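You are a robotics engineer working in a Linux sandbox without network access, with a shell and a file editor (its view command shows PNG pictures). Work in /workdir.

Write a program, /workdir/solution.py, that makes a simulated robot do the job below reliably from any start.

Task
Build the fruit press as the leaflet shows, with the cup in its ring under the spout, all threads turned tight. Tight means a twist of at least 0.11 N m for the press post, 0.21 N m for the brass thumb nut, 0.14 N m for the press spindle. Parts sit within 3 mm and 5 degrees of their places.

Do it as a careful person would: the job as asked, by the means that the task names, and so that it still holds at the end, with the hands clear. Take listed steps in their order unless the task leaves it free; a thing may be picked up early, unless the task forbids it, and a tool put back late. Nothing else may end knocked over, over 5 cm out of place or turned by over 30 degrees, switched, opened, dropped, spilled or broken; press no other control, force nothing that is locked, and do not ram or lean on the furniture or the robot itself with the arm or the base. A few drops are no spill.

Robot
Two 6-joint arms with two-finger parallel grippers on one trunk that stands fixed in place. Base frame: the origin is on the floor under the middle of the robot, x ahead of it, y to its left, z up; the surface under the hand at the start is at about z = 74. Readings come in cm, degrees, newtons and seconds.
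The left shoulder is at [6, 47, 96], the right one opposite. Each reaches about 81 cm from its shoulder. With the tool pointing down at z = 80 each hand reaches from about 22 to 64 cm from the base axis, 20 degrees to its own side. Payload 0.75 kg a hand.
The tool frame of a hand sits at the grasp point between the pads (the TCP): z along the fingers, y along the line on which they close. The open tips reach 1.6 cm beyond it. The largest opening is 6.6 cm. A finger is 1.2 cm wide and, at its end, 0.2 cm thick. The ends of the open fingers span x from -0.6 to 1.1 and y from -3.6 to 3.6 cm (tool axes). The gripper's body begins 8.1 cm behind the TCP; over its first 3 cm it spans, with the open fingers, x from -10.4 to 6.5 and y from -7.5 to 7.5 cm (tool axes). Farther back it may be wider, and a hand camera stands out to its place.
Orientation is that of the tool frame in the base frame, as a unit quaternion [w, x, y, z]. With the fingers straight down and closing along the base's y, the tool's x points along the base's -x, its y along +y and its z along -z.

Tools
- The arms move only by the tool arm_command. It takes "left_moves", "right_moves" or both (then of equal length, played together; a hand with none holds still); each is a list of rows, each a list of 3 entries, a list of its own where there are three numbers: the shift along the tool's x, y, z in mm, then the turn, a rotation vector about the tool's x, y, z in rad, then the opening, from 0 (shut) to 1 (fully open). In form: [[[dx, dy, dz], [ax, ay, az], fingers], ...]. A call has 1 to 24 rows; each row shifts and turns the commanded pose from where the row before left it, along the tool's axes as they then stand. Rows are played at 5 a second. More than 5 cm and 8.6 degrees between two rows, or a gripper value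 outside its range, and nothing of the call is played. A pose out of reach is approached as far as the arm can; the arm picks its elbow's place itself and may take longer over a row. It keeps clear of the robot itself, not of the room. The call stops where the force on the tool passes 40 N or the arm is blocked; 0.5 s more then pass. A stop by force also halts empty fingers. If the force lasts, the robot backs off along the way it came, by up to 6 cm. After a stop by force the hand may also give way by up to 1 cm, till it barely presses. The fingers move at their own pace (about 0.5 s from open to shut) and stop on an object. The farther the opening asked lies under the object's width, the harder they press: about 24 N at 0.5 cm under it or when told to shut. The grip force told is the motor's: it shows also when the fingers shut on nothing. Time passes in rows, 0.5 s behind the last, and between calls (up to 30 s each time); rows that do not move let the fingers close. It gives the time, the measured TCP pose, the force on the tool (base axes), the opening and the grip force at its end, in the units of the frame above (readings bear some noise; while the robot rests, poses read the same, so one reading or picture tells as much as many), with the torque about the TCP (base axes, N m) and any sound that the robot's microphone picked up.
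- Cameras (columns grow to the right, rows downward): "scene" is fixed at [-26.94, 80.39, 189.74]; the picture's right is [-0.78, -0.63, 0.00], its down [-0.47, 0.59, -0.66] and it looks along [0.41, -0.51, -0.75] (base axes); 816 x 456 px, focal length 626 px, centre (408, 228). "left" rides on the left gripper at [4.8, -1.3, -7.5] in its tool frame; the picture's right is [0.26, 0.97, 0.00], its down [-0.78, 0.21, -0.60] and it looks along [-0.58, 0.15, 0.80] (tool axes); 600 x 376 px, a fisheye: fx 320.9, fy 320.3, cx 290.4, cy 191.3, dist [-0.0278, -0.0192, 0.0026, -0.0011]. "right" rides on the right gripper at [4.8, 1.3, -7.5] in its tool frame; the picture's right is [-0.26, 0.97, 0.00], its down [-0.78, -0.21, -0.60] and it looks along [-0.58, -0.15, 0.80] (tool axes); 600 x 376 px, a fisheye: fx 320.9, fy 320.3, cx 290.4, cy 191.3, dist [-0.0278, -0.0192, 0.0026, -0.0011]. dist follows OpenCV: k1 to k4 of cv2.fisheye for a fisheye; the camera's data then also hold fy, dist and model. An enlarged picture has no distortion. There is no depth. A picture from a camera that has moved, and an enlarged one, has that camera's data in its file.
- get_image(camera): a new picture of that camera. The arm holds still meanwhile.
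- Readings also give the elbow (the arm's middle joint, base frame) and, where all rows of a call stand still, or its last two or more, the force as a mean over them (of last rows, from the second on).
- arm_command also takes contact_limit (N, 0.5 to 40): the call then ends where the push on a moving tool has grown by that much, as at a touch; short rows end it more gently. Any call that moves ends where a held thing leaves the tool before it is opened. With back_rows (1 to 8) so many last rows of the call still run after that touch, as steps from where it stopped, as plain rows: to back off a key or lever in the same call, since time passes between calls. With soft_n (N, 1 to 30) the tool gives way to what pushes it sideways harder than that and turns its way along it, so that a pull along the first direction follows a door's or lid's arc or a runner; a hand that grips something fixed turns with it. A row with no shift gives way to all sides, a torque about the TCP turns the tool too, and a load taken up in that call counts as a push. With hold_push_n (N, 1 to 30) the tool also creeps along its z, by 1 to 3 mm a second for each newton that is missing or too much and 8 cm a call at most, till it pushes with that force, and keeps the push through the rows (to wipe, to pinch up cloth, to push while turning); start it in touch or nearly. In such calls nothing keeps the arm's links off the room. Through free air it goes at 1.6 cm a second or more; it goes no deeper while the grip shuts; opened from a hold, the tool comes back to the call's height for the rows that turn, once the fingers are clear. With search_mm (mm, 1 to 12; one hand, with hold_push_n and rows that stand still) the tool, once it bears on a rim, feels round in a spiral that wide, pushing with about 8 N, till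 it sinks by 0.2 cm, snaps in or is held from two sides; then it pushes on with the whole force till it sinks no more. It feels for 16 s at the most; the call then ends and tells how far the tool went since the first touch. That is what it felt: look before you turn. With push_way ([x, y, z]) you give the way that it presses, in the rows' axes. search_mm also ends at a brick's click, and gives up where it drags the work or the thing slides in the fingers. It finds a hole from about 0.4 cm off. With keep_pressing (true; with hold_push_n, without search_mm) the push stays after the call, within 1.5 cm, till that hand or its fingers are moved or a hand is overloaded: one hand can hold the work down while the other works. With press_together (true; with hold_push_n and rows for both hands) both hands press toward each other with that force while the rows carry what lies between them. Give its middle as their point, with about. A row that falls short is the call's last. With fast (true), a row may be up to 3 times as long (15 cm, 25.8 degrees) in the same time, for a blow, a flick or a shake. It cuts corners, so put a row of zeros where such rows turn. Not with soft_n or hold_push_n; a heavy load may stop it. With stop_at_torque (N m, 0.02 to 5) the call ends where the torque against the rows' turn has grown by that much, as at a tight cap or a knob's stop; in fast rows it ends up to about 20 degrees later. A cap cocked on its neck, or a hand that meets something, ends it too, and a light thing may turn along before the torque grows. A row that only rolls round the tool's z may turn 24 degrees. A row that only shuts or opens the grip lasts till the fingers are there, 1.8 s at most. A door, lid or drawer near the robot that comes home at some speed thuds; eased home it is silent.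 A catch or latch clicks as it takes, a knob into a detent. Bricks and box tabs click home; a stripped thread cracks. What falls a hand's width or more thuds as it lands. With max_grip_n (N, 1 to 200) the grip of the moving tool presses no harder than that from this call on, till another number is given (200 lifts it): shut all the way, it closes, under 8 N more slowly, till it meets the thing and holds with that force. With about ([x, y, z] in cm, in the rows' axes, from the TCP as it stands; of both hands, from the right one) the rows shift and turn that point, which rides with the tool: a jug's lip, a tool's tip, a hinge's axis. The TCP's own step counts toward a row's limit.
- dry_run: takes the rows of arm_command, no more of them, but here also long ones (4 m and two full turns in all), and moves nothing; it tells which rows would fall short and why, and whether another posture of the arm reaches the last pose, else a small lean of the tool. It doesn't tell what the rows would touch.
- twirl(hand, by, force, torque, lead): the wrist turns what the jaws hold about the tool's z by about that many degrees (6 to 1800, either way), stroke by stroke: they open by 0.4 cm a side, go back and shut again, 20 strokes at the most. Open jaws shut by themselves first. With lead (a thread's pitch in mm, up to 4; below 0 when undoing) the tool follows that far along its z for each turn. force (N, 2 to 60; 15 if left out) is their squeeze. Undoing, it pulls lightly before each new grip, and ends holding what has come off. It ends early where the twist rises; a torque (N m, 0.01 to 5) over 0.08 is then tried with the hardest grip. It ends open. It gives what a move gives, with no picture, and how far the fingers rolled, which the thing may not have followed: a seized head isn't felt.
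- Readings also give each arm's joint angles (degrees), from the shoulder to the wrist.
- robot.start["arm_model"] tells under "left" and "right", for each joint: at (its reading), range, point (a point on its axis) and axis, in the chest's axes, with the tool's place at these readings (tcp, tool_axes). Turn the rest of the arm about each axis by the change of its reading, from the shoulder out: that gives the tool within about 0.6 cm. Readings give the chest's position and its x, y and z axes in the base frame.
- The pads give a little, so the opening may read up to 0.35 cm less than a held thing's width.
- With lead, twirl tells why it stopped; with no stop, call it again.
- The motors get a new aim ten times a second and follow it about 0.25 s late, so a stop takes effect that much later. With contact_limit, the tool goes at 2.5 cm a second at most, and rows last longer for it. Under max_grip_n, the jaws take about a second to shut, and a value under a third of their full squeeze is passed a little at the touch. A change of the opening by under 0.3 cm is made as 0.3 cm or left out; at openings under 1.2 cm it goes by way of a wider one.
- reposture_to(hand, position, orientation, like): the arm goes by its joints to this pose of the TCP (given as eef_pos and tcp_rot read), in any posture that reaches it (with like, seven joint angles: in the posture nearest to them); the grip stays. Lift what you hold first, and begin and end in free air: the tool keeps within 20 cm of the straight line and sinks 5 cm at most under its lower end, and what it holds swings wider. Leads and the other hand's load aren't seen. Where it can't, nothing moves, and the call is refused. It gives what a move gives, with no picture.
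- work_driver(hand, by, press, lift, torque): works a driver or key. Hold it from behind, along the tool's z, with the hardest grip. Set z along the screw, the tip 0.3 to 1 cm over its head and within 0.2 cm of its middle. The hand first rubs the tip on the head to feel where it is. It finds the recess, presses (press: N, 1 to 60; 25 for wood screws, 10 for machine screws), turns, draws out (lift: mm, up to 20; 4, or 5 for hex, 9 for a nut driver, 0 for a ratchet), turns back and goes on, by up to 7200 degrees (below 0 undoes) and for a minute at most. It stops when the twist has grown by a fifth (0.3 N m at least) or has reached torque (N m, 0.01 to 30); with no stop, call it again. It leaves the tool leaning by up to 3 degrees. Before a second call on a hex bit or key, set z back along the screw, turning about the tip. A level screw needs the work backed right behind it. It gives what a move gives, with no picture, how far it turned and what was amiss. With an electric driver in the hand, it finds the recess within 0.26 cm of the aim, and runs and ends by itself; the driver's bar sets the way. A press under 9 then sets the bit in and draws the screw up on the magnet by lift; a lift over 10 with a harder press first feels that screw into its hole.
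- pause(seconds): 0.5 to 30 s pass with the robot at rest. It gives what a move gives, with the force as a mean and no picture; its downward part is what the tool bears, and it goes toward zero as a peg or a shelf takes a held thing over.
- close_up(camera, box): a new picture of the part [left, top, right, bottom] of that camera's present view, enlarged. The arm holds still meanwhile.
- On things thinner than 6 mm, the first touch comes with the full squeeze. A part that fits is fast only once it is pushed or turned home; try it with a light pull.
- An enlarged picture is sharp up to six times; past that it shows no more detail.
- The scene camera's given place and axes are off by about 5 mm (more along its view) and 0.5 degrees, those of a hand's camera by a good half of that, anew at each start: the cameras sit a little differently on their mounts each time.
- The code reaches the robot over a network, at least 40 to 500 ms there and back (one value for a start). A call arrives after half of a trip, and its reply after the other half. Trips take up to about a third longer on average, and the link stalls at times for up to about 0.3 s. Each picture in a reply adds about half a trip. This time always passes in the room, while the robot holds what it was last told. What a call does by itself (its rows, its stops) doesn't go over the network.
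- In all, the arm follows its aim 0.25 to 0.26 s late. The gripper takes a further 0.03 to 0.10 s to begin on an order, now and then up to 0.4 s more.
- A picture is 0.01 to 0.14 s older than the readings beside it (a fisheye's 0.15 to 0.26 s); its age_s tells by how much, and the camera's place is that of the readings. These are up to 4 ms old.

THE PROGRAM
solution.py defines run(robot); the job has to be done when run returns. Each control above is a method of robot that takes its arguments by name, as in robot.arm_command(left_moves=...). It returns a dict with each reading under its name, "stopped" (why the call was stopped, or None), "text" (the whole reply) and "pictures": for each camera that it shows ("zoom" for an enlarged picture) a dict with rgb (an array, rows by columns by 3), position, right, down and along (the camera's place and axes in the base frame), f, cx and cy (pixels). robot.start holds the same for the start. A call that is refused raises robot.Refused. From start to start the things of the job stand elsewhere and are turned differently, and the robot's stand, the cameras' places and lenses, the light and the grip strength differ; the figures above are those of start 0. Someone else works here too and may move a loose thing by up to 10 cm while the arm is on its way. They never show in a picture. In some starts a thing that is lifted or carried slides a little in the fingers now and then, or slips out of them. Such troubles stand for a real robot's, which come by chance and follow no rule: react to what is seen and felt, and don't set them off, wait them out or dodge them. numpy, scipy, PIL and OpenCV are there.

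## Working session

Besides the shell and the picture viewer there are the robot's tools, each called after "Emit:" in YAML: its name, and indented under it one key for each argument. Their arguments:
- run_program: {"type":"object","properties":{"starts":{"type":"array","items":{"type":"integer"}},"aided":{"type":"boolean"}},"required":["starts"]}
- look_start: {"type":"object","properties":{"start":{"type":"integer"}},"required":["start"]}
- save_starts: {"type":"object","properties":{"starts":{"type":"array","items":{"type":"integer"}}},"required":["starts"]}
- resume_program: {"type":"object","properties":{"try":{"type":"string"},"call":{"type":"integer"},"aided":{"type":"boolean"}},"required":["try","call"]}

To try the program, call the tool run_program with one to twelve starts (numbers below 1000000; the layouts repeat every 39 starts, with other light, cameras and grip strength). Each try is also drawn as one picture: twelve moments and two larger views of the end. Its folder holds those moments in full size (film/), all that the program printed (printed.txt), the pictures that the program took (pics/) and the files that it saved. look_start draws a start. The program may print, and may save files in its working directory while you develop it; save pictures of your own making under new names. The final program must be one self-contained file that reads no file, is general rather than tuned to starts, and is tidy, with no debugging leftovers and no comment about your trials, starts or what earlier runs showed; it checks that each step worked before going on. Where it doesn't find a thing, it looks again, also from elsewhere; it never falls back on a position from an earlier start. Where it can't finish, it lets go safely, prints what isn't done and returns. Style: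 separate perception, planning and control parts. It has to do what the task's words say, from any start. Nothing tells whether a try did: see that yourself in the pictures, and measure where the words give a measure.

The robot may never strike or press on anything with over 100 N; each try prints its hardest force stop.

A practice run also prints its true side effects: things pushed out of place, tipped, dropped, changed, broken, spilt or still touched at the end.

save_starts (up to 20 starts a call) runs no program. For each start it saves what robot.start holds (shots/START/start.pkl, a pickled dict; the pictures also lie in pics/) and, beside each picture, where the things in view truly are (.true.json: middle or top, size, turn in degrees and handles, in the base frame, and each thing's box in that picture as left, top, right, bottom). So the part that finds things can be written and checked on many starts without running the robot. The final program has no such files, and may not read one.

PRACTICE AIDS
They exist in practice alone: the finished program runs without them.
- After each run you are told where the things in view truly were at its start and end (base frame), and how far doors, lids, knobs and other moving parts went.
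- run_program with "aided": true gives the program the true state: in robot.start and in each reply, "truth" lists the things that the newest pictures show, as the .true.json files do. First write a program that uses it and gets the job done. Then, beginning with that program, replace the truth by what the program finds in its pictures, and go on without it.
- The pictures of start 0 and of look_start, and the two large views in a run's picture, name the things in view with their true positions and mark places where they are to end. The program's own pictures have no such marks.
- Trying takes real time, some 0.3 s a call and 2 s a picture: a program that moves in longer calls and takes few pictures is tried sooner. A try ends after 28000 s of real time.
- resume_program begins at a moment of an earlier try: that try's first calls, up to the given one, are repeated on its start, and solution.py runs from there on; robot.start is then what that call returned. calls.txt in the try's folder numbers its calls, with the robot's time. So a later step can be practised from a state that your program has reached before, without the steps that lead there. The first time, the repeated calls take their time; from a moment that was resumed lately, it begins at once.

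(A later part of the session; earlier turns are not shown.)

```bash
cd /workdir; wc -l src/*.py; ls dev runs
```

```text
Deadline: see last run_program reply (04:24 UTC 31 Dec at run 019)
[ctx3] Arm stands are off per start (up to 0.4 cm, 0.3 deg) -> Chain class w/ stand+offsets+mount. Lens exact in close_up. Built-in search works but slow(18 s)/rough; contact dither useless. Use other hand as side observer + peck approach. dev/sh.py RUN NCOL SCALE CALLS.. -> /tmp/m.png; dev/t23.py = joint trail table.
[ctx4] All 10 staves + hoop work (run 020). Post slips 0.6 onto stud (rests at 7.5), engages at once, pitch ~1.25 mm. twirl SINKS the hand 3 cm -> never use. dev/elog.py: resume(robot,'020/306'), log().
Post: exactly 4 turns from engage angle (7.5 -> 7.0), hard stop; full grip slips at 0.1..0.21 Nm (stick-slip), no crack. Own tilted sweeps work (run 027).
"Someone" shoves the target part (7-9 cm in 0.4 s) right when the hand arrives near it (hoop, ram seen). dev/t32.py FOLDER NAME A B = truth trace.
   185 src/a_geometry.py
   121 src/b_robot.py
   357 src/c_parts.py
   312 src/d_vision.py
   234 src/e_scene.py
   287 src/f_planning.py
   164 src/g_control.py
   320 src/h_job.py
  1980 total
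dev:
Ms.pkl
a.txt
bases.pkl
e1.py
e10.py
e11.py
e12.py
e2.py
e20.py
e21.py
e22.py
e23.py
e3.py
e4.py
e5.py
e6.py
e7.py
e8.py
e9.py
elog.py
fit_cup.pkl
fit_hoop.pkl
fit_rack.pkl
fit_ram.pkl
fit_stave.pkl
fit_yoke.pkl
harness.py
k0.py
layouts.pkl
lib.py
lint.py
m0.py
m1.py
m2.py
m3.py
m4.py
m_base.py
m_parts.py
mounts.pkl
sh.py
sight.pkl
sight2.pkl
t1.py
t10.py
t11.py
t12.py
t13.py
t14.py
t15.py
t16.py
t17.py
t18.py
t19.py
t2.py
t20.py
t21.py
t22.py
t23.py
t24.py
t25.py
t26.py
t27.py
t28.py
t29.py
t3.py
t30.py
t31.py
t32.py
t4.py
t5.py
t6.py
t7.py
t8.py
t9.py
use.sh

runs:
003_start2
004_start2
005_start34
006_start34
007_start11
007_start22
008_start34
009_start22
010_start34
011_start34
012_start34
013_start14
013_start23
013_start34
014_start1
014_start10
014_start23
015_start23
016_start23
017_start23
018_start23
019_start23
019_start26
020_start23
020_start26
021_start23
022_start23
023_start23
024_start23
025_start23
026_start23
027_start23
028_start23
029_start23
```

```bash
cd /workdir; cat src/a_geometry.py src/b_robot.py src/c_parts.py
```

```text
"""Builds the fruit press of the leaflet with two soft, roughly calibrated arms.

Lengths are in cm and joint angles in degrees. A pose is a 4 x 4 matrix; a twist is a shift and a rotation vector.
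"""
import functools
import itertools
import math
from collections import namedtuple

import cv2
import numpy as np

# ======================================================================================================================
# Geometry
# ======================================================================================================================

inv = np.linalg.inv
norm = np.linalg.norm
UP = np.array([0.0, 0.0, 1.0])


def pose(place=(0, 0, 0), axes=None):
    """A pose, or a stack of poses, from places and rotation matrices."""
    place, axes = np.asarray(place, float), np.eye(3) if axes is None else axes
    result = np.zeros(np.broadcast_shapes(place.shape[:-1], axes.shape[:-2]) + (4, 4))
    result[..., :3, :3], result[..., :3, 3], result[..., 3, 3] = axes, place, 1
    return result


def shift(x=0.0, y=0.0, z=0.0):
    return pose(np.stack(np.broadcast_arrays(x, y, z), -1))


def turn(axis, degrees):
    """A turn, or a stack of turns, about the x, y or z axis."""
    angle = np.radians(degrees)
    i, j = {"x": (1, 2), "y": (2, 0), "z": (0, 1)}[axis]
    result = np.zeros(np.shape(angle) + (4, 4)) + np.eye(4)
    result[..., i, i] = result[..., j, j] = np.cos(angle)
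    result[..., j, i] = np.sin(angle)
    result[..., i, j] = -result[..., j, i]
    return result


def standing(x, y, z, yaw=0.0):
    return shift(x, y, z) @ turn("z", yaw)


def from_twist(twist):
    return pose(twist[:3], cv2.Rodrigues(np.array(twist[3:], float))[0])


def to_twist(frame):
    axes = frame[..., :3, :3]
    sine = (axes[..., [2, 0, 1], [1, 2, 0]] - axes[..., [1, 2, 0], [2, 0, 1]]) / 2
    length = norm(sine, axis=-1, keepdims=True)
    angle = np.arctan2(length, (np.trace(axes, axis1=-2, axis2=-1)[..., None] - 1) / 2)
    return np.concatenate([frame[..., :3, 3], sine * angle / np.maximum(length, 1e-12)], -1)


def adjoint(frame):
    """The matrix that carries a small twist out of a frame into its parent."""
    axes = frame[:3, :3]
    return np.block([[axes, np.cross(frame[:3, 3], axes.T).T], [np.zeros((3, 3)), axes]])


def spread(shifts, degrees):
    """The covariance of a twist, from its standard deviations along and about the axes."""
    return np.diag(np.r_[np.ones(3) * shifts, np.radians(np.ones(3) * degrees)] ** 2)


def spread_about(frame, pivot, shifts, degrees):
    """The covariance of a frame's twist when it may shift along the axes of a pivot and turn about them."""
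    carry = adjoint(inv(frame) @ pivot)
    return carry @ spread(shifts, degrees) @ carry.T


def moved(frame, points):
    return np.asarray(points, float) @ np.swapaxes(frame[..., :3, :3], -1, -2) + (
        frame[..., None, :3, 3] if np.ndim(points) > 1 else frame[..., :3, 3])


def quaternion_of(frame):
    vector = cv2.Rodrigues(frame[:3, :3].copy())[0].ravel()
    return [math.cos(norm(vector) / 2), *(vector / norm(vector) * math.sin(norm(vector) / 2)).tolist()]


def grid(*ranges):
    """All combinations of some values, one flat array for each."""
    return [values.ravel() for values in np.meshgrid(*ranges, indexing="ij")]


def squared_up(axes):
    left, _, right = np.linalg.svd(axes)
    return left @ right


def yaw_of(frame):
    return math.degrees(math.atan2(frame[1, 0], frame[0, 0]))


def lean_of(frame):
    return math.degrees(math.acos(min(1.0, frame[2, 2])))


def wrapped(degrees, period=360):
    return (degrees + period / 2) % period - period / 2


def gap_between(first, second):
    """How far two poses are apart, in cm and in degrees."""
    twist = to_twist(inv(first) @ second)
    return norm(twist[..., :3], axis=-1), np.degrees(norm(twist[..., 3:], axis=-1))


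def between(first, second, shares):
    twist = to_twist(inv(first) @ second)
    return np.array([first @ from_twist(twist * share) for share in shares])


class Solids:
    """A set of blocks and tubes. An item is (pose of the middle, half sizes, bore); a block's bore is below zero."""

    def __init__(self, items):
        self.inward = inv(np.array([item[0] for item in items]).reshape(-1, 4, 4))
        self.half = np.array([item[1] for item in items], float).reshape(-1, 1, 3)
        self.bore = np.array([item[2] for item in items], float).reshape(-1, 1)

    def _distances(self, points, chosen):
        local, half, bore = moved(self.inward[chosen], points), self.half[chosen], self.bore[chosen]
        over = np.abs(local) - half
        radius = np.hypot(local[..., 0], local[..., 1])
        wall = np.maximum(radius - half[..., 0], np.where(bore > 0, bore - radius, -np.inf))
        x, y, z = np.where(bore < 0, over[..., 0], wall), np.where(bore < 0, over[..., 1], wall.clip(None, 0)), over[..., 2]
        outside = np.sqrt(x.clip(0) ** 2 + y.clip(0) ** 2 + z.clip(0) ** 2)
        return outside + np.maximum(np.maximum(x, z), np.where(bore < 0, y, x)).clip(None, 0)

    def clearance(self, centres, radii, enough):
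        """For each set of balls, their least distance to the solids, up to the distance that is enough."""
        result = np.full(len(centres), float(enough))
        middles = centres.mean(1)
        extent = (norm(centres - middles[:, None], axis=2) + radii).max(1)
        near = self._distances(middles, slice(None)) < extent + enough
        for k in np.flatnonzero(near.any(1)):
            sets = np.flatnonzero(near[k])
            distances = self._distances(centres[sets].reshape(-1, 3), [k]).reshape(len(sets), -1)
            result[sets] = np.minimum(result[sets], (distances - radii).min(1))
        return result

    def hide(self, eye, points, skin=0.03):
        """Which points cannot be seen from the eye."""
        start = moved(self.inward, [eye])
        ray = moved(self.inward, points) - start + 1e-9
        half = self.half - skin
        ends = (-half - start) / ray, (half - start) / ray
        enter, leave = np.minimum(*ends).max(2).clip(0), np.maximum(*ends).min(2).clip(None, 1)
        square = (ray[..., :2] ** 2).sum(2)
        nearest = -(ray[..., :2] * start[..., :2]).sum(2) / square
        miss = ((start[..., :2] + nearest[..., None] * ray[..., :2]) ** 2).sum(2)
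        outer = np.where(self.bore < 0, np.inf, np.sqrt((half[..., 0] ** 2 - miss).clip(0) / square))
        inner = np.where(self.bore > 0, np.sqrt(((self.bore + skin) ** 2 - miss).clip(0) / square), 0)
        enter, leave = np.maximum(enter, nearest - outer), np.minimum(leave, nearest + outer)
        return ((enter < np.minimum(leave, nearest - inner)) | (np.maximum(enter, nearest + inner) < leave)).any(0)


def block(x, y, z, frame=np.eye(4)):
    """A solid block over three ranges."""
    ranges = np.sort(np.array([x, y, z], float))
    return frame @ pose(ranges.mean(1)), np.ptp(ranges, axis=1) / 2, -1.0


def tube(radius, z, bore=0.0, frame=np.eye(4)):
    return frame @ shift(z=np.mean(z)), np.array([radius, radius, np.ptp(z) / 2]), bore


def corners_of(item):
    middle, half, bore = item
    around = np.sqrt(2 if bore < 0 else 1.17) * np.exp(1j * np.pi / 4 * np.arange(1, 9, 2 if bore < 0 else 1))
    return moved(middle, [half * [at.real, at.imag, z] for at in around for z in (-1, 1)])


def placed(frame, items):
    return [(frame @ middle, half, bore) for middle, half, bore in items]


# ======================================================================================================================
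# The robot's build
# ======================================================================================================================

SIDES = {"left": 1, "right": -1}
UPPER_ARM, ELBOW_BEND, FOREARM, HAND_LENGTH = 30.594, 11.31, 30.0, 19.97
JOINT_RANGE = np.array([[-170, -98, 24, -169, 6, -169], [170, 70, 172, 169, 123, 169]], float)
FULL_OPENING, FINGER_TIP, PAD_MIDDLE = 6.6, 1.6, 0.3


class Chain:
    """The build of one arm. Its joints, its camera and its stand may be off their drawing by a little."""

    def __init__(self, hand, mount):
        self.hand, self.side, self.stated_mount = hand, SIDES[hand], mount
        self.adjust(np.zeros(18))

    def adjust(self, errors):
        self.offsets, self.mount = errors[:6], self.stated_mount @ from_twist(errors[6:12])
        self.stand = shift(6.0, 47.0 * self.side, 96.0) @ from_twist(errors[12:])
        return self

    def frames(self, joints):
        """The poses of elbow, wrist and tool for joint readings, which may be stacked."""
        side, q = self.side, np.moveaxis(joints + self.offsets, -1, 0)
        elbow = self.stand @ turn("z", -side * q[0]) @ turn("y", q[1] + ELBOW_BEND) @ shift(z=UPPER_ARM)
        wrist = elbow @ turn("y", q[2] - ELBOW_BEND) @ shift(z=FOREARM)
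        return elbow, wrist, wrist @ turn("z", -side * q[3]) @ turn("y", q[4]) @ standing(0, 0, HAND_LENGTH, -side * q[5])

    def tool(self, joints):
        return self.frames(joints)[2]

    def camera(self, joints):
        return self.tool(joints) @ self.mount

    def joints_for(self, tool):
        """Joint readings for tool poses, elbow up and wrist bent down; NaN where the arm is too short."""
        side, tool = self.side, inv(self.stand) @ tool
        x, y, z = np.moveaxis(tool[..., :3, 3] - HAND_LENGTH * tool[..., :3, 2], -1, 0)
        cosine = (x * x + y * y + z * z - UPPER_ARM ** 2 - FOREARM ** 2) / (2 * UPPER_ARM * FOREARM)
        bend = np.arccos(np.where(np.abs(cosine) <= 1, cosine, np.nan))
        rise = np.arctan2(np.hypot(x, y), z) - np.arctan2(FOREARM * np.sin(bend), UPPER_ARM + FOREARM * np.cos(bend))
        swing = np.arctan2(y, x)
        rest = turn("y", -np.degrees(rise + bend)) @ turn("z", -np.degrees(swing)) @ tool
        joints = [-side * swing, rise, bend, -side * np.arctan2(rest[..., 1, 2], rest[..., 0, 2]),
                  np.arccos(rest[..., 2, 2].clip(-1, 1)), -side * np.arctan2(rest[..., 2, 1], -rest[..., 2, 0])]
        return np.degrees(np.stack(joints, -1)) + [0, -ELBOW_BEND, ELBOW_BEND, 0, 0, 0] - self.offsets

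    def jacobian(self, joints):
        """The tool's twist, in its own axes, for a degree of each joint."""
        return to_twist(inv(self.tool(joints)) @ self.tool(joints + 0.01 * np.eye(6))).T / 0.01

    def bearing_to(self, place):
        return math.degrees(math.atan2(*(place[:2] - self.stand[:2, 3])[::-1]))

    def solids(self, joints, opening):
        elbow, wrist, tool = self.frames(joints)
        return [tube(5.0, (-UPPER_ARM, 3), frame=elbow), tube(3.6, (-FOREARM, 3), frame=wrist),
                *placed(tool, hand_solids(opening))]


DRAWN = {hand: Chain(hand, np.eye(4)) for hand in SIDES}


def joint_room(joints):
    """How many degrees the joint that is nearest to an end of its range has left."""
    return np.nan_to_num(np.minimum(joints - JOINT_RANGE[0], JOINT_RANGE[1] - joints), nan=-99).min(-1)


def pointing(place, bearing=0.0, tilt=0.0, roll=0.0):
    """A tool pose: fingers down, swung out by tilt toward the bearing, then rolled about themselves."""
    return pose(place) @ turn("z", bearing) @ turn("y", 180 - np.asarray(tilt)) @ turn("z", roll)


def pinching(place, bearing, tilt, depth):
    """A tool pose like pointing, with the place between the pads at some depth from their tips."""
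    return pointing(place, bearing, tilt) @ shift(-PAD_MIDDLE, 0, np.subtract(depth, FINGER_TIP))


def finger_section(z):
    """A finger's range across (x) and outward from half the opening (y) at a place along it."""
    along = [-7.5, -5.6, -4.4, FINGER_TIP]
    return [np.interp(z, along, ends) for ends in
            ([-1.9, -2.5, -2.6, -0.25], [1.9, 2.6, 2.6, 0.85], [0.6, 0.6, 0.5, 0.0], [2.5, 2.5, 2.45, 0.2])]


def finger_corners(opening, sign, stations):
    sections = [(z, finger_section(z)) for z in stations]
    return np.array([(x, sign * (opening / 2 + y), z) for z, ends in sections for x in ends[:2] for y in ends[2:]])


def finger_balls(opening):
    """Balls (x, y, z, radius) that fill both fingers."""
    balls = []
    for z in (1.5, 1.1, 0.5, -0.2, -1.1, -2.2, -3.4, -4.7, -6.3):
        left, right, inner, outer = finger_section(z)
        radius = (outer - inner) / 2 + 0.02
        balls += [(x, sign * (opening + inner + outer) / 2, z, radius)
                  for x in np.linspace(left + 0.8 * radius, right - 0.8 * radius, 3) for sign in (1, -1)]
    return np.array(balls)


def body_balls(hand):
    """Balls that fill the gripper's rail, its camera, the bracket opposite and the wrist."""
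    rail = [(x, y, -8.8, 1.55) for x in (-0.8, 0.8) for y in np.linspace(-6.4, 6.4, 8)]
    camera = [(5.4, -1.3 * SIDES[hand], -8.4, 1.3), (3.2, -1.3 * SIDES[hand], -8.8, 0.8)]
    bracket = [(-8.4, -0.9, -11.6, 2.3), (-8.4, 0.9, -11.6, 2.3), (-5.0, 0, -12.3, 1.6), (-2.8, 0, -9.8, 1.5)]
    return np.array(rail + camera + bracket + [(-0.8, 0, -11.8, 3.0), (0, 0, -15, 3.7), (0, 0, -19.5, 3.6)])


def hand_solids(opening, wider=0.0):
    """Solids round a hand, in its tool's frame, whose fingers may open wider."""
    solids = [tube(3.8, (-HAND_LENGTH - 2, -9)), block((-10.4, -2), (-2.3, 2.3), (-13.7, -9.3)),
              block((-2.0, 2.0), (-7.6, 7.6), (-10, -7.3)), block((2, 6.5), (-2.4, 2.4), (-9.5, -7.2))]
    for near, far in itertools.pairwise((FINGER_TIP, 0.8, -0.2, -1.5, -3, -7.3)):
        left, right, _, outer = finger_section(max(far, -4.4))
        solids += [block((left, right), (sign * opening / 2, sign * ((opening + wider) / 2 + outer)), (far, near))
                   for sign in (1, -1)]
    return solids


# ======================================================================================================================
# The parts, each in a frame at the middle of its underside
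# ======================================================================================================================

TABLE, WALL_TOP = 74.0, 115.5


def rectangle(x, y):
    return np.array([(x[0], y[0]), (x[1], y[0]), (x[1], y[1]), (x[0], y[1])], float)


def polygon(apothem, count):
    angles = np.arange(count) * 2 * np.pi / count
    return np.c_[np.cos(angles), np.sin(angles)] * apothem / np.cos(np.pi / count)


def both(half):
    return -half, half


Grip = namedtuple("Grip", "tool width cost")
ALL_TILTS, TOP_TILTS = np.arange(-130, 131, 10), np.r_[-60:0:10, 0:66:5]


class Shape:
    """What a part is like: points on its edges, round sides, spots of colour, the solids that fill it and its grips.

    An edge's sign tells that it is brighter on its left (1) or right (-1); a key edge is level and easy to see."""

    def __init__(self, spacing, period=360):
        self.spacing, self.period = spacing, period
        self.edges, self.rounds, self.spots, self.solids, self.grips = np.zeros((0, 8)), [], [], [], []
        self.symmetries, self.leans = turn("z", np.arange(0, 360, period or 10)), []

    def _add(self, points, ways, sign, key, frame):
        rows = np.c_[moved(frame, points), ways @ frame[:3, :3].T, np.tile([sign, key], (len(points), 1))]
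< truncated lines 343-351 >
...eye(4)):
        for start, end in zip(corners, np.roll(corners, -1, 0)):
            self.line((*start, z), (*end, z), sign, key, frame)

    def circle(self, radius, z, sign=0, key=False, frame=np.eye(4), span=180):
        count = max(10, round(radius * np.radians(2 * span) / self.spacing))
        angles = np.radians(span) * ((2 * np.arange(count) + 1) / count - 1)
        cos, sin = np.cos(angles), np.sin(angles)
        self._add(np.c_[radius * cos, radius * sin, 0 * cos + z], np.c_[-sin, cos, 0 * cos], sign, key, frame)

    def box(self, x, y, z, key=False, frame=np.eye(4)):
        self.solids.append(block(x, y, z, frame))
        self.loop(rectangle(x, y), z[0], frame=frame)
        self.loop(rectangle(x, y), z[1], key=key, frame=frame)
        for corner in rectangle(x, y):
            self.line((*corner, z[0]), (*corner, z[1]), frame=frame)

    def side(self, radius, z, bore=0.0, frame=np.eye(4)):
        self.solids.append(tube(radius, z, bore, frame))
        self.rounds.append((frame, radius, np.linspace(*z, max(2, round(np.ptp(z) / self.spacing)) + 2)[1:-1]))

    def rod(self, radius, z, bore=0.0, key=False, frame=np.eye(4)):
        self.side(radius, z, bore, frame)
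        self.circle(radius, z[0], frame=frame)
        self.circle(radius, z[1], key=key, frame=frame)
        if bore:
            self.circle(bore, z[1], key=key, frame=frame)

    def paint(self, colour, corners, z):
        self.spots += [(colour, np.array([*corner, z])) for corner in corners]

    def grip(self, width, place, bearings, tilts, depth, cost=0.0):
        """Grips across a width at a place, as far as the hand keeps clear of the rest of the part."""
        tools = pinching(place, *grid(bearings, tilts), depth)
        balls = np.vstack([finger_balls(width + 0.6), body_balls("left"), body_balls("right")])
        rooms = [Solids(self.solids).clearance(moved(tools @ shift(z=-back), balls[:, :3]), balls[:, 3], 1) for back in (0, 1, 3)]
        self.grips += [Grip(tool, width, cost) for tool in tools[np.min(rooms, 0) > 0.18]]

    def joined(self, others):
        """This shape together with others, each given with its pose."""
        whole = Shape(self.spacing, self.period)
        for shape, frame in [(self, np.eye(4)), *others]:
            rows = np.c_[moved(frame, shape.edges[:, :3]), shape.edges[:, 3:6] @ frame[:3, :3].T, shape.edges[:, 6:]]
            whole.edges = np.vstack([whole.edges, rows])
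            whole.rounds += [(frame @ inner, radius, heights) for inner, radius, heights in shape.rounds]
            whole.spots += [(colour, moved(frame, point)) for colour, point in shape.spots]
            whole.solids += placed(frame, shape.solids)
        return whole

    def corners(self):
        return np.vstack([corners_of(solid) for solid in self.solids])

    @property
    def middle(self):
        return (self.corners.min(0) + self.corners.max(0)) / 2

    def outline(self, eye):
        """Points, directions and signs of all edges, with those that the round sides show to this eye."""
        rows = [self.edges[self.edges[:, 7] < 2, :7]]
        for frame, radius, heights in self.rounds:
            x, y, _ = moved(inv(frame), eye)
            for sign in (1, -1) if math.hypot(x, y) > radius else ():
                angle = math.atan2(y, x) + sign * math.acos(radius / math.hypot(x, y))
                points = np.c_[np.tile([radius * math.cos(angle), radius * math.sin(angle)], (len(heights), 1)), heights]
                rows.append(np.c_[moved(frame, points), np.tile([*frame[:3, 2], 0], (len(heights), 1))])
        rows = np.vstack(rows)
        return rows[:, :3], rows[:, 3:6], rows[:, 6]


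BOARD_TOP, TRAY_FLOOR, LUG_TOP, SLOT_TOP, STUD_TOP = 1.2, 5.68, 6.98, 7.49, 8.1
SLOT_RADIUS, STUD_SPAN, RING_PLACE = 5.9, 10.8, -12.2
SLOT_BEARINGS = (54, 18, -18, -54, -90), (-126, -162, 162, 126, 90)
STAVE_HALF, STAVE_LENGTH = (0.5, 1.45), 9.8
POST_SHOULDER, POST_LENGTH, YOKE_HEIGHT, BUSH_TOP, BAR_HEIGHT = 11.2, 13.8, 1.55, 2.0, 7.75


def base_shape():
    shape = Shape(0.7)
    shape.circle(8.79, 6.99, key=True, span=165)
    shape.circle(8.38, 6.99, -1, span=165)
    shape.circle(8.78, 4.98, span=165)
    shape.loop(polygon(6.84, 10), SLOT_TOP, 1, key=True)
    shape.loop(polygon(5.05, 10), SLOT_TOP, -1, key=True)
    shape.loop(polygon(5.05, 10), TRAY_FLOOR, 1)
    for bearing in sum(SLOT_BEARINGS, ()):
        shape.loop(rectangle((5.364, 6.433), both(1.495)), SLOT_TOP, -1, frame=turn("z", bearing))
        shape.solids.append(block((5.05, 6.84), both(1.9), (TRAY_FLOOR, SLOT_TOP), turn("z", bearing)))
    shape.loop(rectangle((-15.87, 9.89), both(13.4)), BOARD_TOP - 0.03, key=True)
    shape.circle(2.99, BOARD_TOP, -1, key=True, frame=shift(RING_PLACE))
    shape.circle(3.3, BOARD_TOP, 1, frame=shift(RING_PLACE))
    for side in (1, -1):
        for x in both(1.43):
            shape.line((x, side * 8.8, 6.85), (x, side * 12.32, 6.85), key=True)
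            shape.line((x, side * 8.8, 5.17), (x, side * 12.32, 5.17))
        shape.line((-1.43, side * 12.32, 6.85), (1.43, side * 12.32, 6.85), key=True)
        shape.solids.append(block(both(1.43), (side * 8.4, side * 12.32), (5.17, 6.85)))
        shape.side(0.36, (LUG_TOP, STUD_TOP), frame=shift(y=side * STUD_SPAN))
        shape.circle(0.3, STUD_TOP, frame=shift(y=side * STUD_SPAN))
        for y in (1.33, 0.97):
            shape.line((-8.8, side * y, 6.65), (-11.2, side * y, 6.65))
        for x in (-14.45, 8.46):
            shape.circle(0.41, BOARD_TOP + 0.1, frame=shift(x, side * 11.97))
        shape.paint("red", [(0, side * 9.5), (-10, side * 0.6)], LUG_TOP)
        shape.paint("wood", [(-14, side * 9), (-9, side * 11), (-14, side * 5), (7, side * 11)], BOARD_TOP)
    shape.solids += [tube(8.79, (5.0, 6.99), 8.38), tube(8.79, (5.0, TRAY_FLOOR)), tube(6.5, (BOARD_TOP, 5.0)),
                     block((-11.2, -8.6), both(1.33), (5.0, 6.65)), block((-15.87, 9.89), both(13.4), (0, BOARD_TOP - 0.03))]
    shape.paint("red", [*polygon(7.4, 12), *polygon(3, 4)], SLOT_TOP)
    return shape


def stave_shape():
    shape, (x, y) = Shape(0.6, 180), STAVE_HALF
    shape.solids.append(block(both(x), both(y), (0.1, STAVE_LENGTH - 0.1)))
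    for z in (0.15, STAVE_LENGTH - 0.15):
        shape.loop(rectangle(both(x), both(y)), z)
    shape.loop(rectangle(both(x - 0.15), both(y - 0.15)), STAVE_LENGTH, key=True)
    for corner in rectangle(both(x), both(y)):
        shape.line((*corner, 0.15), (*corner, STAVE_LENGTH - 0.15))
    shape.paint("wood", [(0, 0)], STAVE_LENGTH)
    for aside in (-0.5, 0, 0.5):
        shape.grip(2 * x, (0, aside, STAVE_LENGTH - 1.1), [90], TOP_TILTS, 0.8, abs(aside) / 2)
    shape.grip(2 * y, (0, 0, STAVE_LENGTH - 1.0), [0], TOP_TILTS, 0.7, 0.5)
    shape.grip(2 * y, (0, 0, STAVE_LENGTH - 0.45), [0], TOP_TILTS, 0.3, 1.0)
    shape.grip(2 * y, (0, 0, STAVE_LENGTH - 3.0), [0], ALL_TILTS, 0.3, 1.5)
    shape.grip(2 * x, (0, 0, STAVE_LENGTH - 3.0), [90], ALL_TILTS, 0.8, 1.0)
    upside_down = shift(z=STAVE_LENGTH) @ turn("x", 180)
    shape.symmetries = np.concatenate([shape.symmetries, upside_down @ shape.symmetries])
    return shape


def stave_rack_shape():
    shape = Shape(0.7, 180)
    shape.box(both(10.76), both(5.3), (0, 2.58), key=True)
    shape.paint("wood", [(x, y) for x in (-10, -6.3, -2.1, 2.1, 6.3, 10) for y in (-4.5, 0, 4.5)], 2.58)
    return shape


def ram_shape():
    shape = Shape(0.5, 0)
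    shape.rod(4.88, (0, 1.3), key=True)
    shape.side(1.39, (1.3, 10.6))
    shape.circle(1.39, 1.3)
    shape.side(1.5, (10.6, 11.2))
    shape.circle(1.5, 10.6)
    shape.circle(1.42, 11.2, key=True)
    shape.paint("wood", polygon(3.6, 8), 1.3)
    shape.paint("plain", polygon(0.4, 3), 11.2)
    shape.grip(2.9, (0, 0, 10.3), [0], TOP_TILTS, 0.8)
    shape.grip(2.8, (0, 0, 6.5), [0], ALL_TILTS, 0.7, 0.5)
    return shape


def cup_shape():
    shape = Shape(0.4, 0)
    shape.side(2.68, (0, 3.1), 2.5)
    shape.circle(2.68, 0.05)
    shape.rod(2.78, (3.11, 3.4), 2.5, key=True)
    shape.solids.append(tube(2.68, (0, 0.2)))
    shape.paint("plain", polygon(1.5, 6), 3.4)
    shape.grip(5.45, (0, 0, 2.5), [0], TOP_TILTS, 0.6)
    return shape


def hoop_shape():
    shape = Shape(0.6, 180)
    shape.side(7.09, (0, 1.6), 6.75)
    shape.solids.append(tube(7.09, (1.3, 1.6), 5.56))
    shape.circle(7.09, 0)
    shape.circle(7.09, 1.6, key=True)
    shape.circle(5.56, 1.6, key=True)
    for side in (1, -1):
        shape.box(both(1.15), sorted((side * 7.0, side * 8.8)), (0.35, 1.55), key=True)
        shape.paint("dark", [(x, side * y) for x in both(0.5) for y in (7.6, 8.3)], 1.6)
    shape.paint("dark", polygon(6.1, 12), 1.6)
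    shape.paint("light", [*polygon(3, 4), *polygon(9, 6)], 1.6)
    for bearing in range(-72, 73, 36):
        shape.grip(1.53, moved(turn("z", bearing), (6.32, 0, 1.0)), [bearing + 90], TOP_TILTS, 0.5)
    return shape


def yoke_shape():
    shape = Shape(0.6, 180)
    shape.box(both(12.4), both(1.5), (0, YOKE_HEIGHT), key=True)
    shape.rod(1.4, (YOKE_HEIGHT, BUSH_TOP), 0.75, key=True)
    for side in (1, -1):
        shape.circle(0.44, YOKE_HEIGHT, -1, frame=shift(side * STUD_SPAN))
        shape.paint("red", [(side * x, y) for x in (3, 6, 9, 11.8) for y in both(0.8)], YOKE_HEIGHT)
    for x in (-4.5, -2.5, 0, 2.5, 4.5):
        shape.grip(3.0, (x, 0, 0.9), [0], TOP_TILTS, 0.5, abs(x) / 2.5)
    shape.leans = [shift(z=1.05) @ turn("x", lean) @ shift(z=-0.9) for lean in both(10)]
    return shape


def post_rack_shape():
    shape = Shape(0.6, 180)
    shape.box(both(12.9), both(2.8), (0, 2.8), key=True)
    shape.paint("wood", [(x, y) for x in (-12.1, -8.3, -2.5, 2.5, 8.3, 12.1) for y in both(1.9)], 2.8)
    return shape


def post_shape():
    shape = Shape(0.5, 0)
    shape.rod(0.9, (0, POST_SHOULDER))
    shape.side(0.38, (POST_SHOULDER, POST_LENGTH - 0.1))
    shape.circle(0.3, POST_LENGTH)
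    shape.grip(1.8, (0, 0, 10.3), [0], ALL_TILTS, 0.6)
    shape.grip(1.8, (0, 0, 6.0), [0], ALL_TILTS, 0.6, 0.3)
    return shape


def nut_shape():
    shape = Shape(0.35, 0)
    shape.rod(0.92, (0, 0.4))
    shape.side(1.5, (0.45, 1.45), 0.44)
    shape.circle(1.41, 1.5, key=True)
    shape.circle(0.44, 1.5, key=True)
    shape.paint("wood", polygon(0.8, 3), 1.5)
    shape.grip(3.0, (0, 0, 1.05), [0], TOP_TILTS, 0.5)
    return shape


LYING = shift(-5, 0, 0.7) @ turn("y", 85) @ turn("z", 90)


def spindle_shape():
    shape = Shape(0.4, 180)
    shape.side(0.68, (0, 6.6))
    shape.circle(0.6, 0)
    shape.rod(1.3, (6.6, 8.65))
    shape.circle(1.1, 8.8)
    for side in (1, -1):
        shape.side(0.5, (1.3, 4.15), frame=shift(z=BAR_HEIGHT) @ turn("y", side * 90))
        shape.circle(0.4, 4.2, frame=shift(z=BAR_HEIGHT) @ turn("y", side * 90))
    shape.grip(2.6, (0, 0, BAR_HEIGHT), np.arange(-30, 31, 15), TOP_TILTS, 0.6)
    shape.grip(1.4, (0, 0, 4.2), np.arange(0, 180, 30), ALL_TILTS, 0.45, 1.0)
    return shape


def lying_spindle_shape():
    shape = Shape(0.4).joined([(spindle_shape(), LYING)])
    for side in (1, -1):
        shape.line((side * 0.68, 0, 0), (side * 0.68, 0, 6.6), key=2, frame=LYING)
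        shape.line((side * 1.3, 0, 6.6), (side * 1.3, 0, 8.8), key=2, frame=LYING)
        for z in (BAR_HEIGHT - 0.5, BAR_HEIGHT + 0.5):
            shape.line((side * 1.3, 0, z), (side * 4.2, 0, z), key=2, frame=LYING)
    shape.spots += [("dark", moved(LYING, (x, 0, z))) for x in both(0.5) for z in (7.2, 8.2)]
    shape.spots += [("plain", moved(LYING, point)) for point in ((0, 0, 1), (0, 0, 4), (3, 0, 7.7), (-3, 0, 7.7))]
    return shape


def leaflet_shape():
    shape, lean = Shape(1.5), turn("y", 30)
    shape.solids += [block((0, 0.3), both(21), (0, 29.7), lean), block((6, 17), both(21), (0, 10))]
    for z in (0, 29.7):
        shape.line((0, -21, z), (0, 21, z), key=True, frame=lean)
    for y in both(21):
        shape.line((0, y, 0), (0, y, 29.7), frame=lean)
    for z in (0.8, 28.9):
        shape.spots += [("paper", moved(lean, (0, y, z))) for y in (-20.3, -15, -10, -5, 0, 20.3)]
    shape.spots += [("paper", moved(lean, (0, y, 15))) for y in both(20.4)]
    return shape


def room_solids(press):
    """The bench, the robot's own platform and the low walls that stand to the left of the press and behind it."""
    x, y = press[:2, 3]
    return [block((-50, 200), both(200), (0, TABLE)), block((-30, 17.4), both(63), (0, 83.6)),
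            block((-100, 200), (y + 65.5, y + 78), (0, WALL_TOP)), block((x + 53, x + 66), both(200), (0, WALL_TOP))]


BASE, STAVE, STAVE_RACK, RAM, CUP = base_shape(), stave_shape(), stave_rack_shape(), ram_shape(), cup_shape()
HOOP, YOKE, POST_RACK, POST, NUT = hoop_shape(), yoke_shape(), post_rack_shape(), post_shape(), nut_shape()
SPINDLE, LYING_SPINDLE, LEAFLET = spindle_shape(), lying_spindle_shape(), leaflet_shape()
SPINDLE_SEAT = shift(z=0.8)
STAVE_SEATS = [shift(4.2 * i, 2.8 * j, 0.8) for j in (1, -1) for i in range(-2, 3)]
POST_SEATS = [shift(10.5 * side, 0, 2.8) for side in (1, -1)]
NUT_SEATS = [shift(5.6 * side, 0, 2.8) for side in (1, -1)]

# How a round part is held for turning, and a thread: turns from its first to its end, cm a turn, N m when tight.
Hold = namedtuple("Hold", "width height depth")
Thread = namedtuple("Thread", "hold turns pitch twist")
POST_THREAD, NUT_THREAD = Thread(Hold(1.8, 10.3, 0.8), 4, 0.125, 0.11), Thread(Hold(3.0, 1.05, 0.5), 4, 0.125, 0.21)
SPINDLE_THREAD = Thread(Hold(2.6, BAR_HEIGHT, 0.6), 4, 0.3, 0.14)

# Where a part is to go in the press: the poses at which it may be let go and their costs, the height at which it
# first meets the press, the shift from there to where it hovers, and by how much it may miss the mouth.
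Target = namedtuple("Target", "name seats costs mouth hover play thread", defaults=[UP, 0.1, None])
STAVE_TOP, YOKE_LEVEL = TRAY_FLOOR + STAVE_LENGTH, LUG_TOP + POST_SHOULDER
POST_TOP = LUG_TOP + POST_LENGTH


def stave_target(bearing):
    seat = turn("z", bearing) @ shift(SLOT_RADIUS, 0, TRAY_FLOOR)
    return Target(f"stave at {bearing} degrees", [seat, shift(z=1.15) @ seat], [0, 0.5], SLOT_TOP, play=0.12)


def post_target(hand):
    return Target(f"{hand} post", [shift(0, SIDES[hand] * STUD_SPAN, LUG_TOP + 0.5)], [0], STUD_TOP, thread=POST_THREAD)


def nut_target(hand):
    seat = shift(0, SIDES[hand] * STUD_SPAN, YOKE_LEVEL + YOKE_HEIGHT + 0.5)
    return Target(f"{hand} nut", [seat], [0], POST_TOP, thread=NUT_THREAD)


HOOP_TARGET = Target("hoop", [shift(z=STAVE_TOP - 1.35)], [0], STAVE_TOP, play=0.13)
RAM_TARGET = Target("ram", [shift(z=TRAY_FLOOR)], [0], SLOT_TOP, 9.8 * UP, 0.13)
YOKE_TARGET = Target("yoke", [standing(0, 0, YOKE_LEVEL, 90)], [0], POST_TOP)
SPINDLE_TARGET = Target("spindle", standing(0, 0, YOKE_LEVEL + BUSH_TOP - 0.6, np.arange(0, 180, 15)), [0] * 12,
                        YOKE_LEVEL + BUSH_TOP, thread=SPINDLE_THREAD)
CUP_TARGET = Target("cup", [shift(RING_PLACE, 0, BOARD_TOP)], [0], BOARD_TOP, np.array([-3.5, 0, 1.0]))
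```

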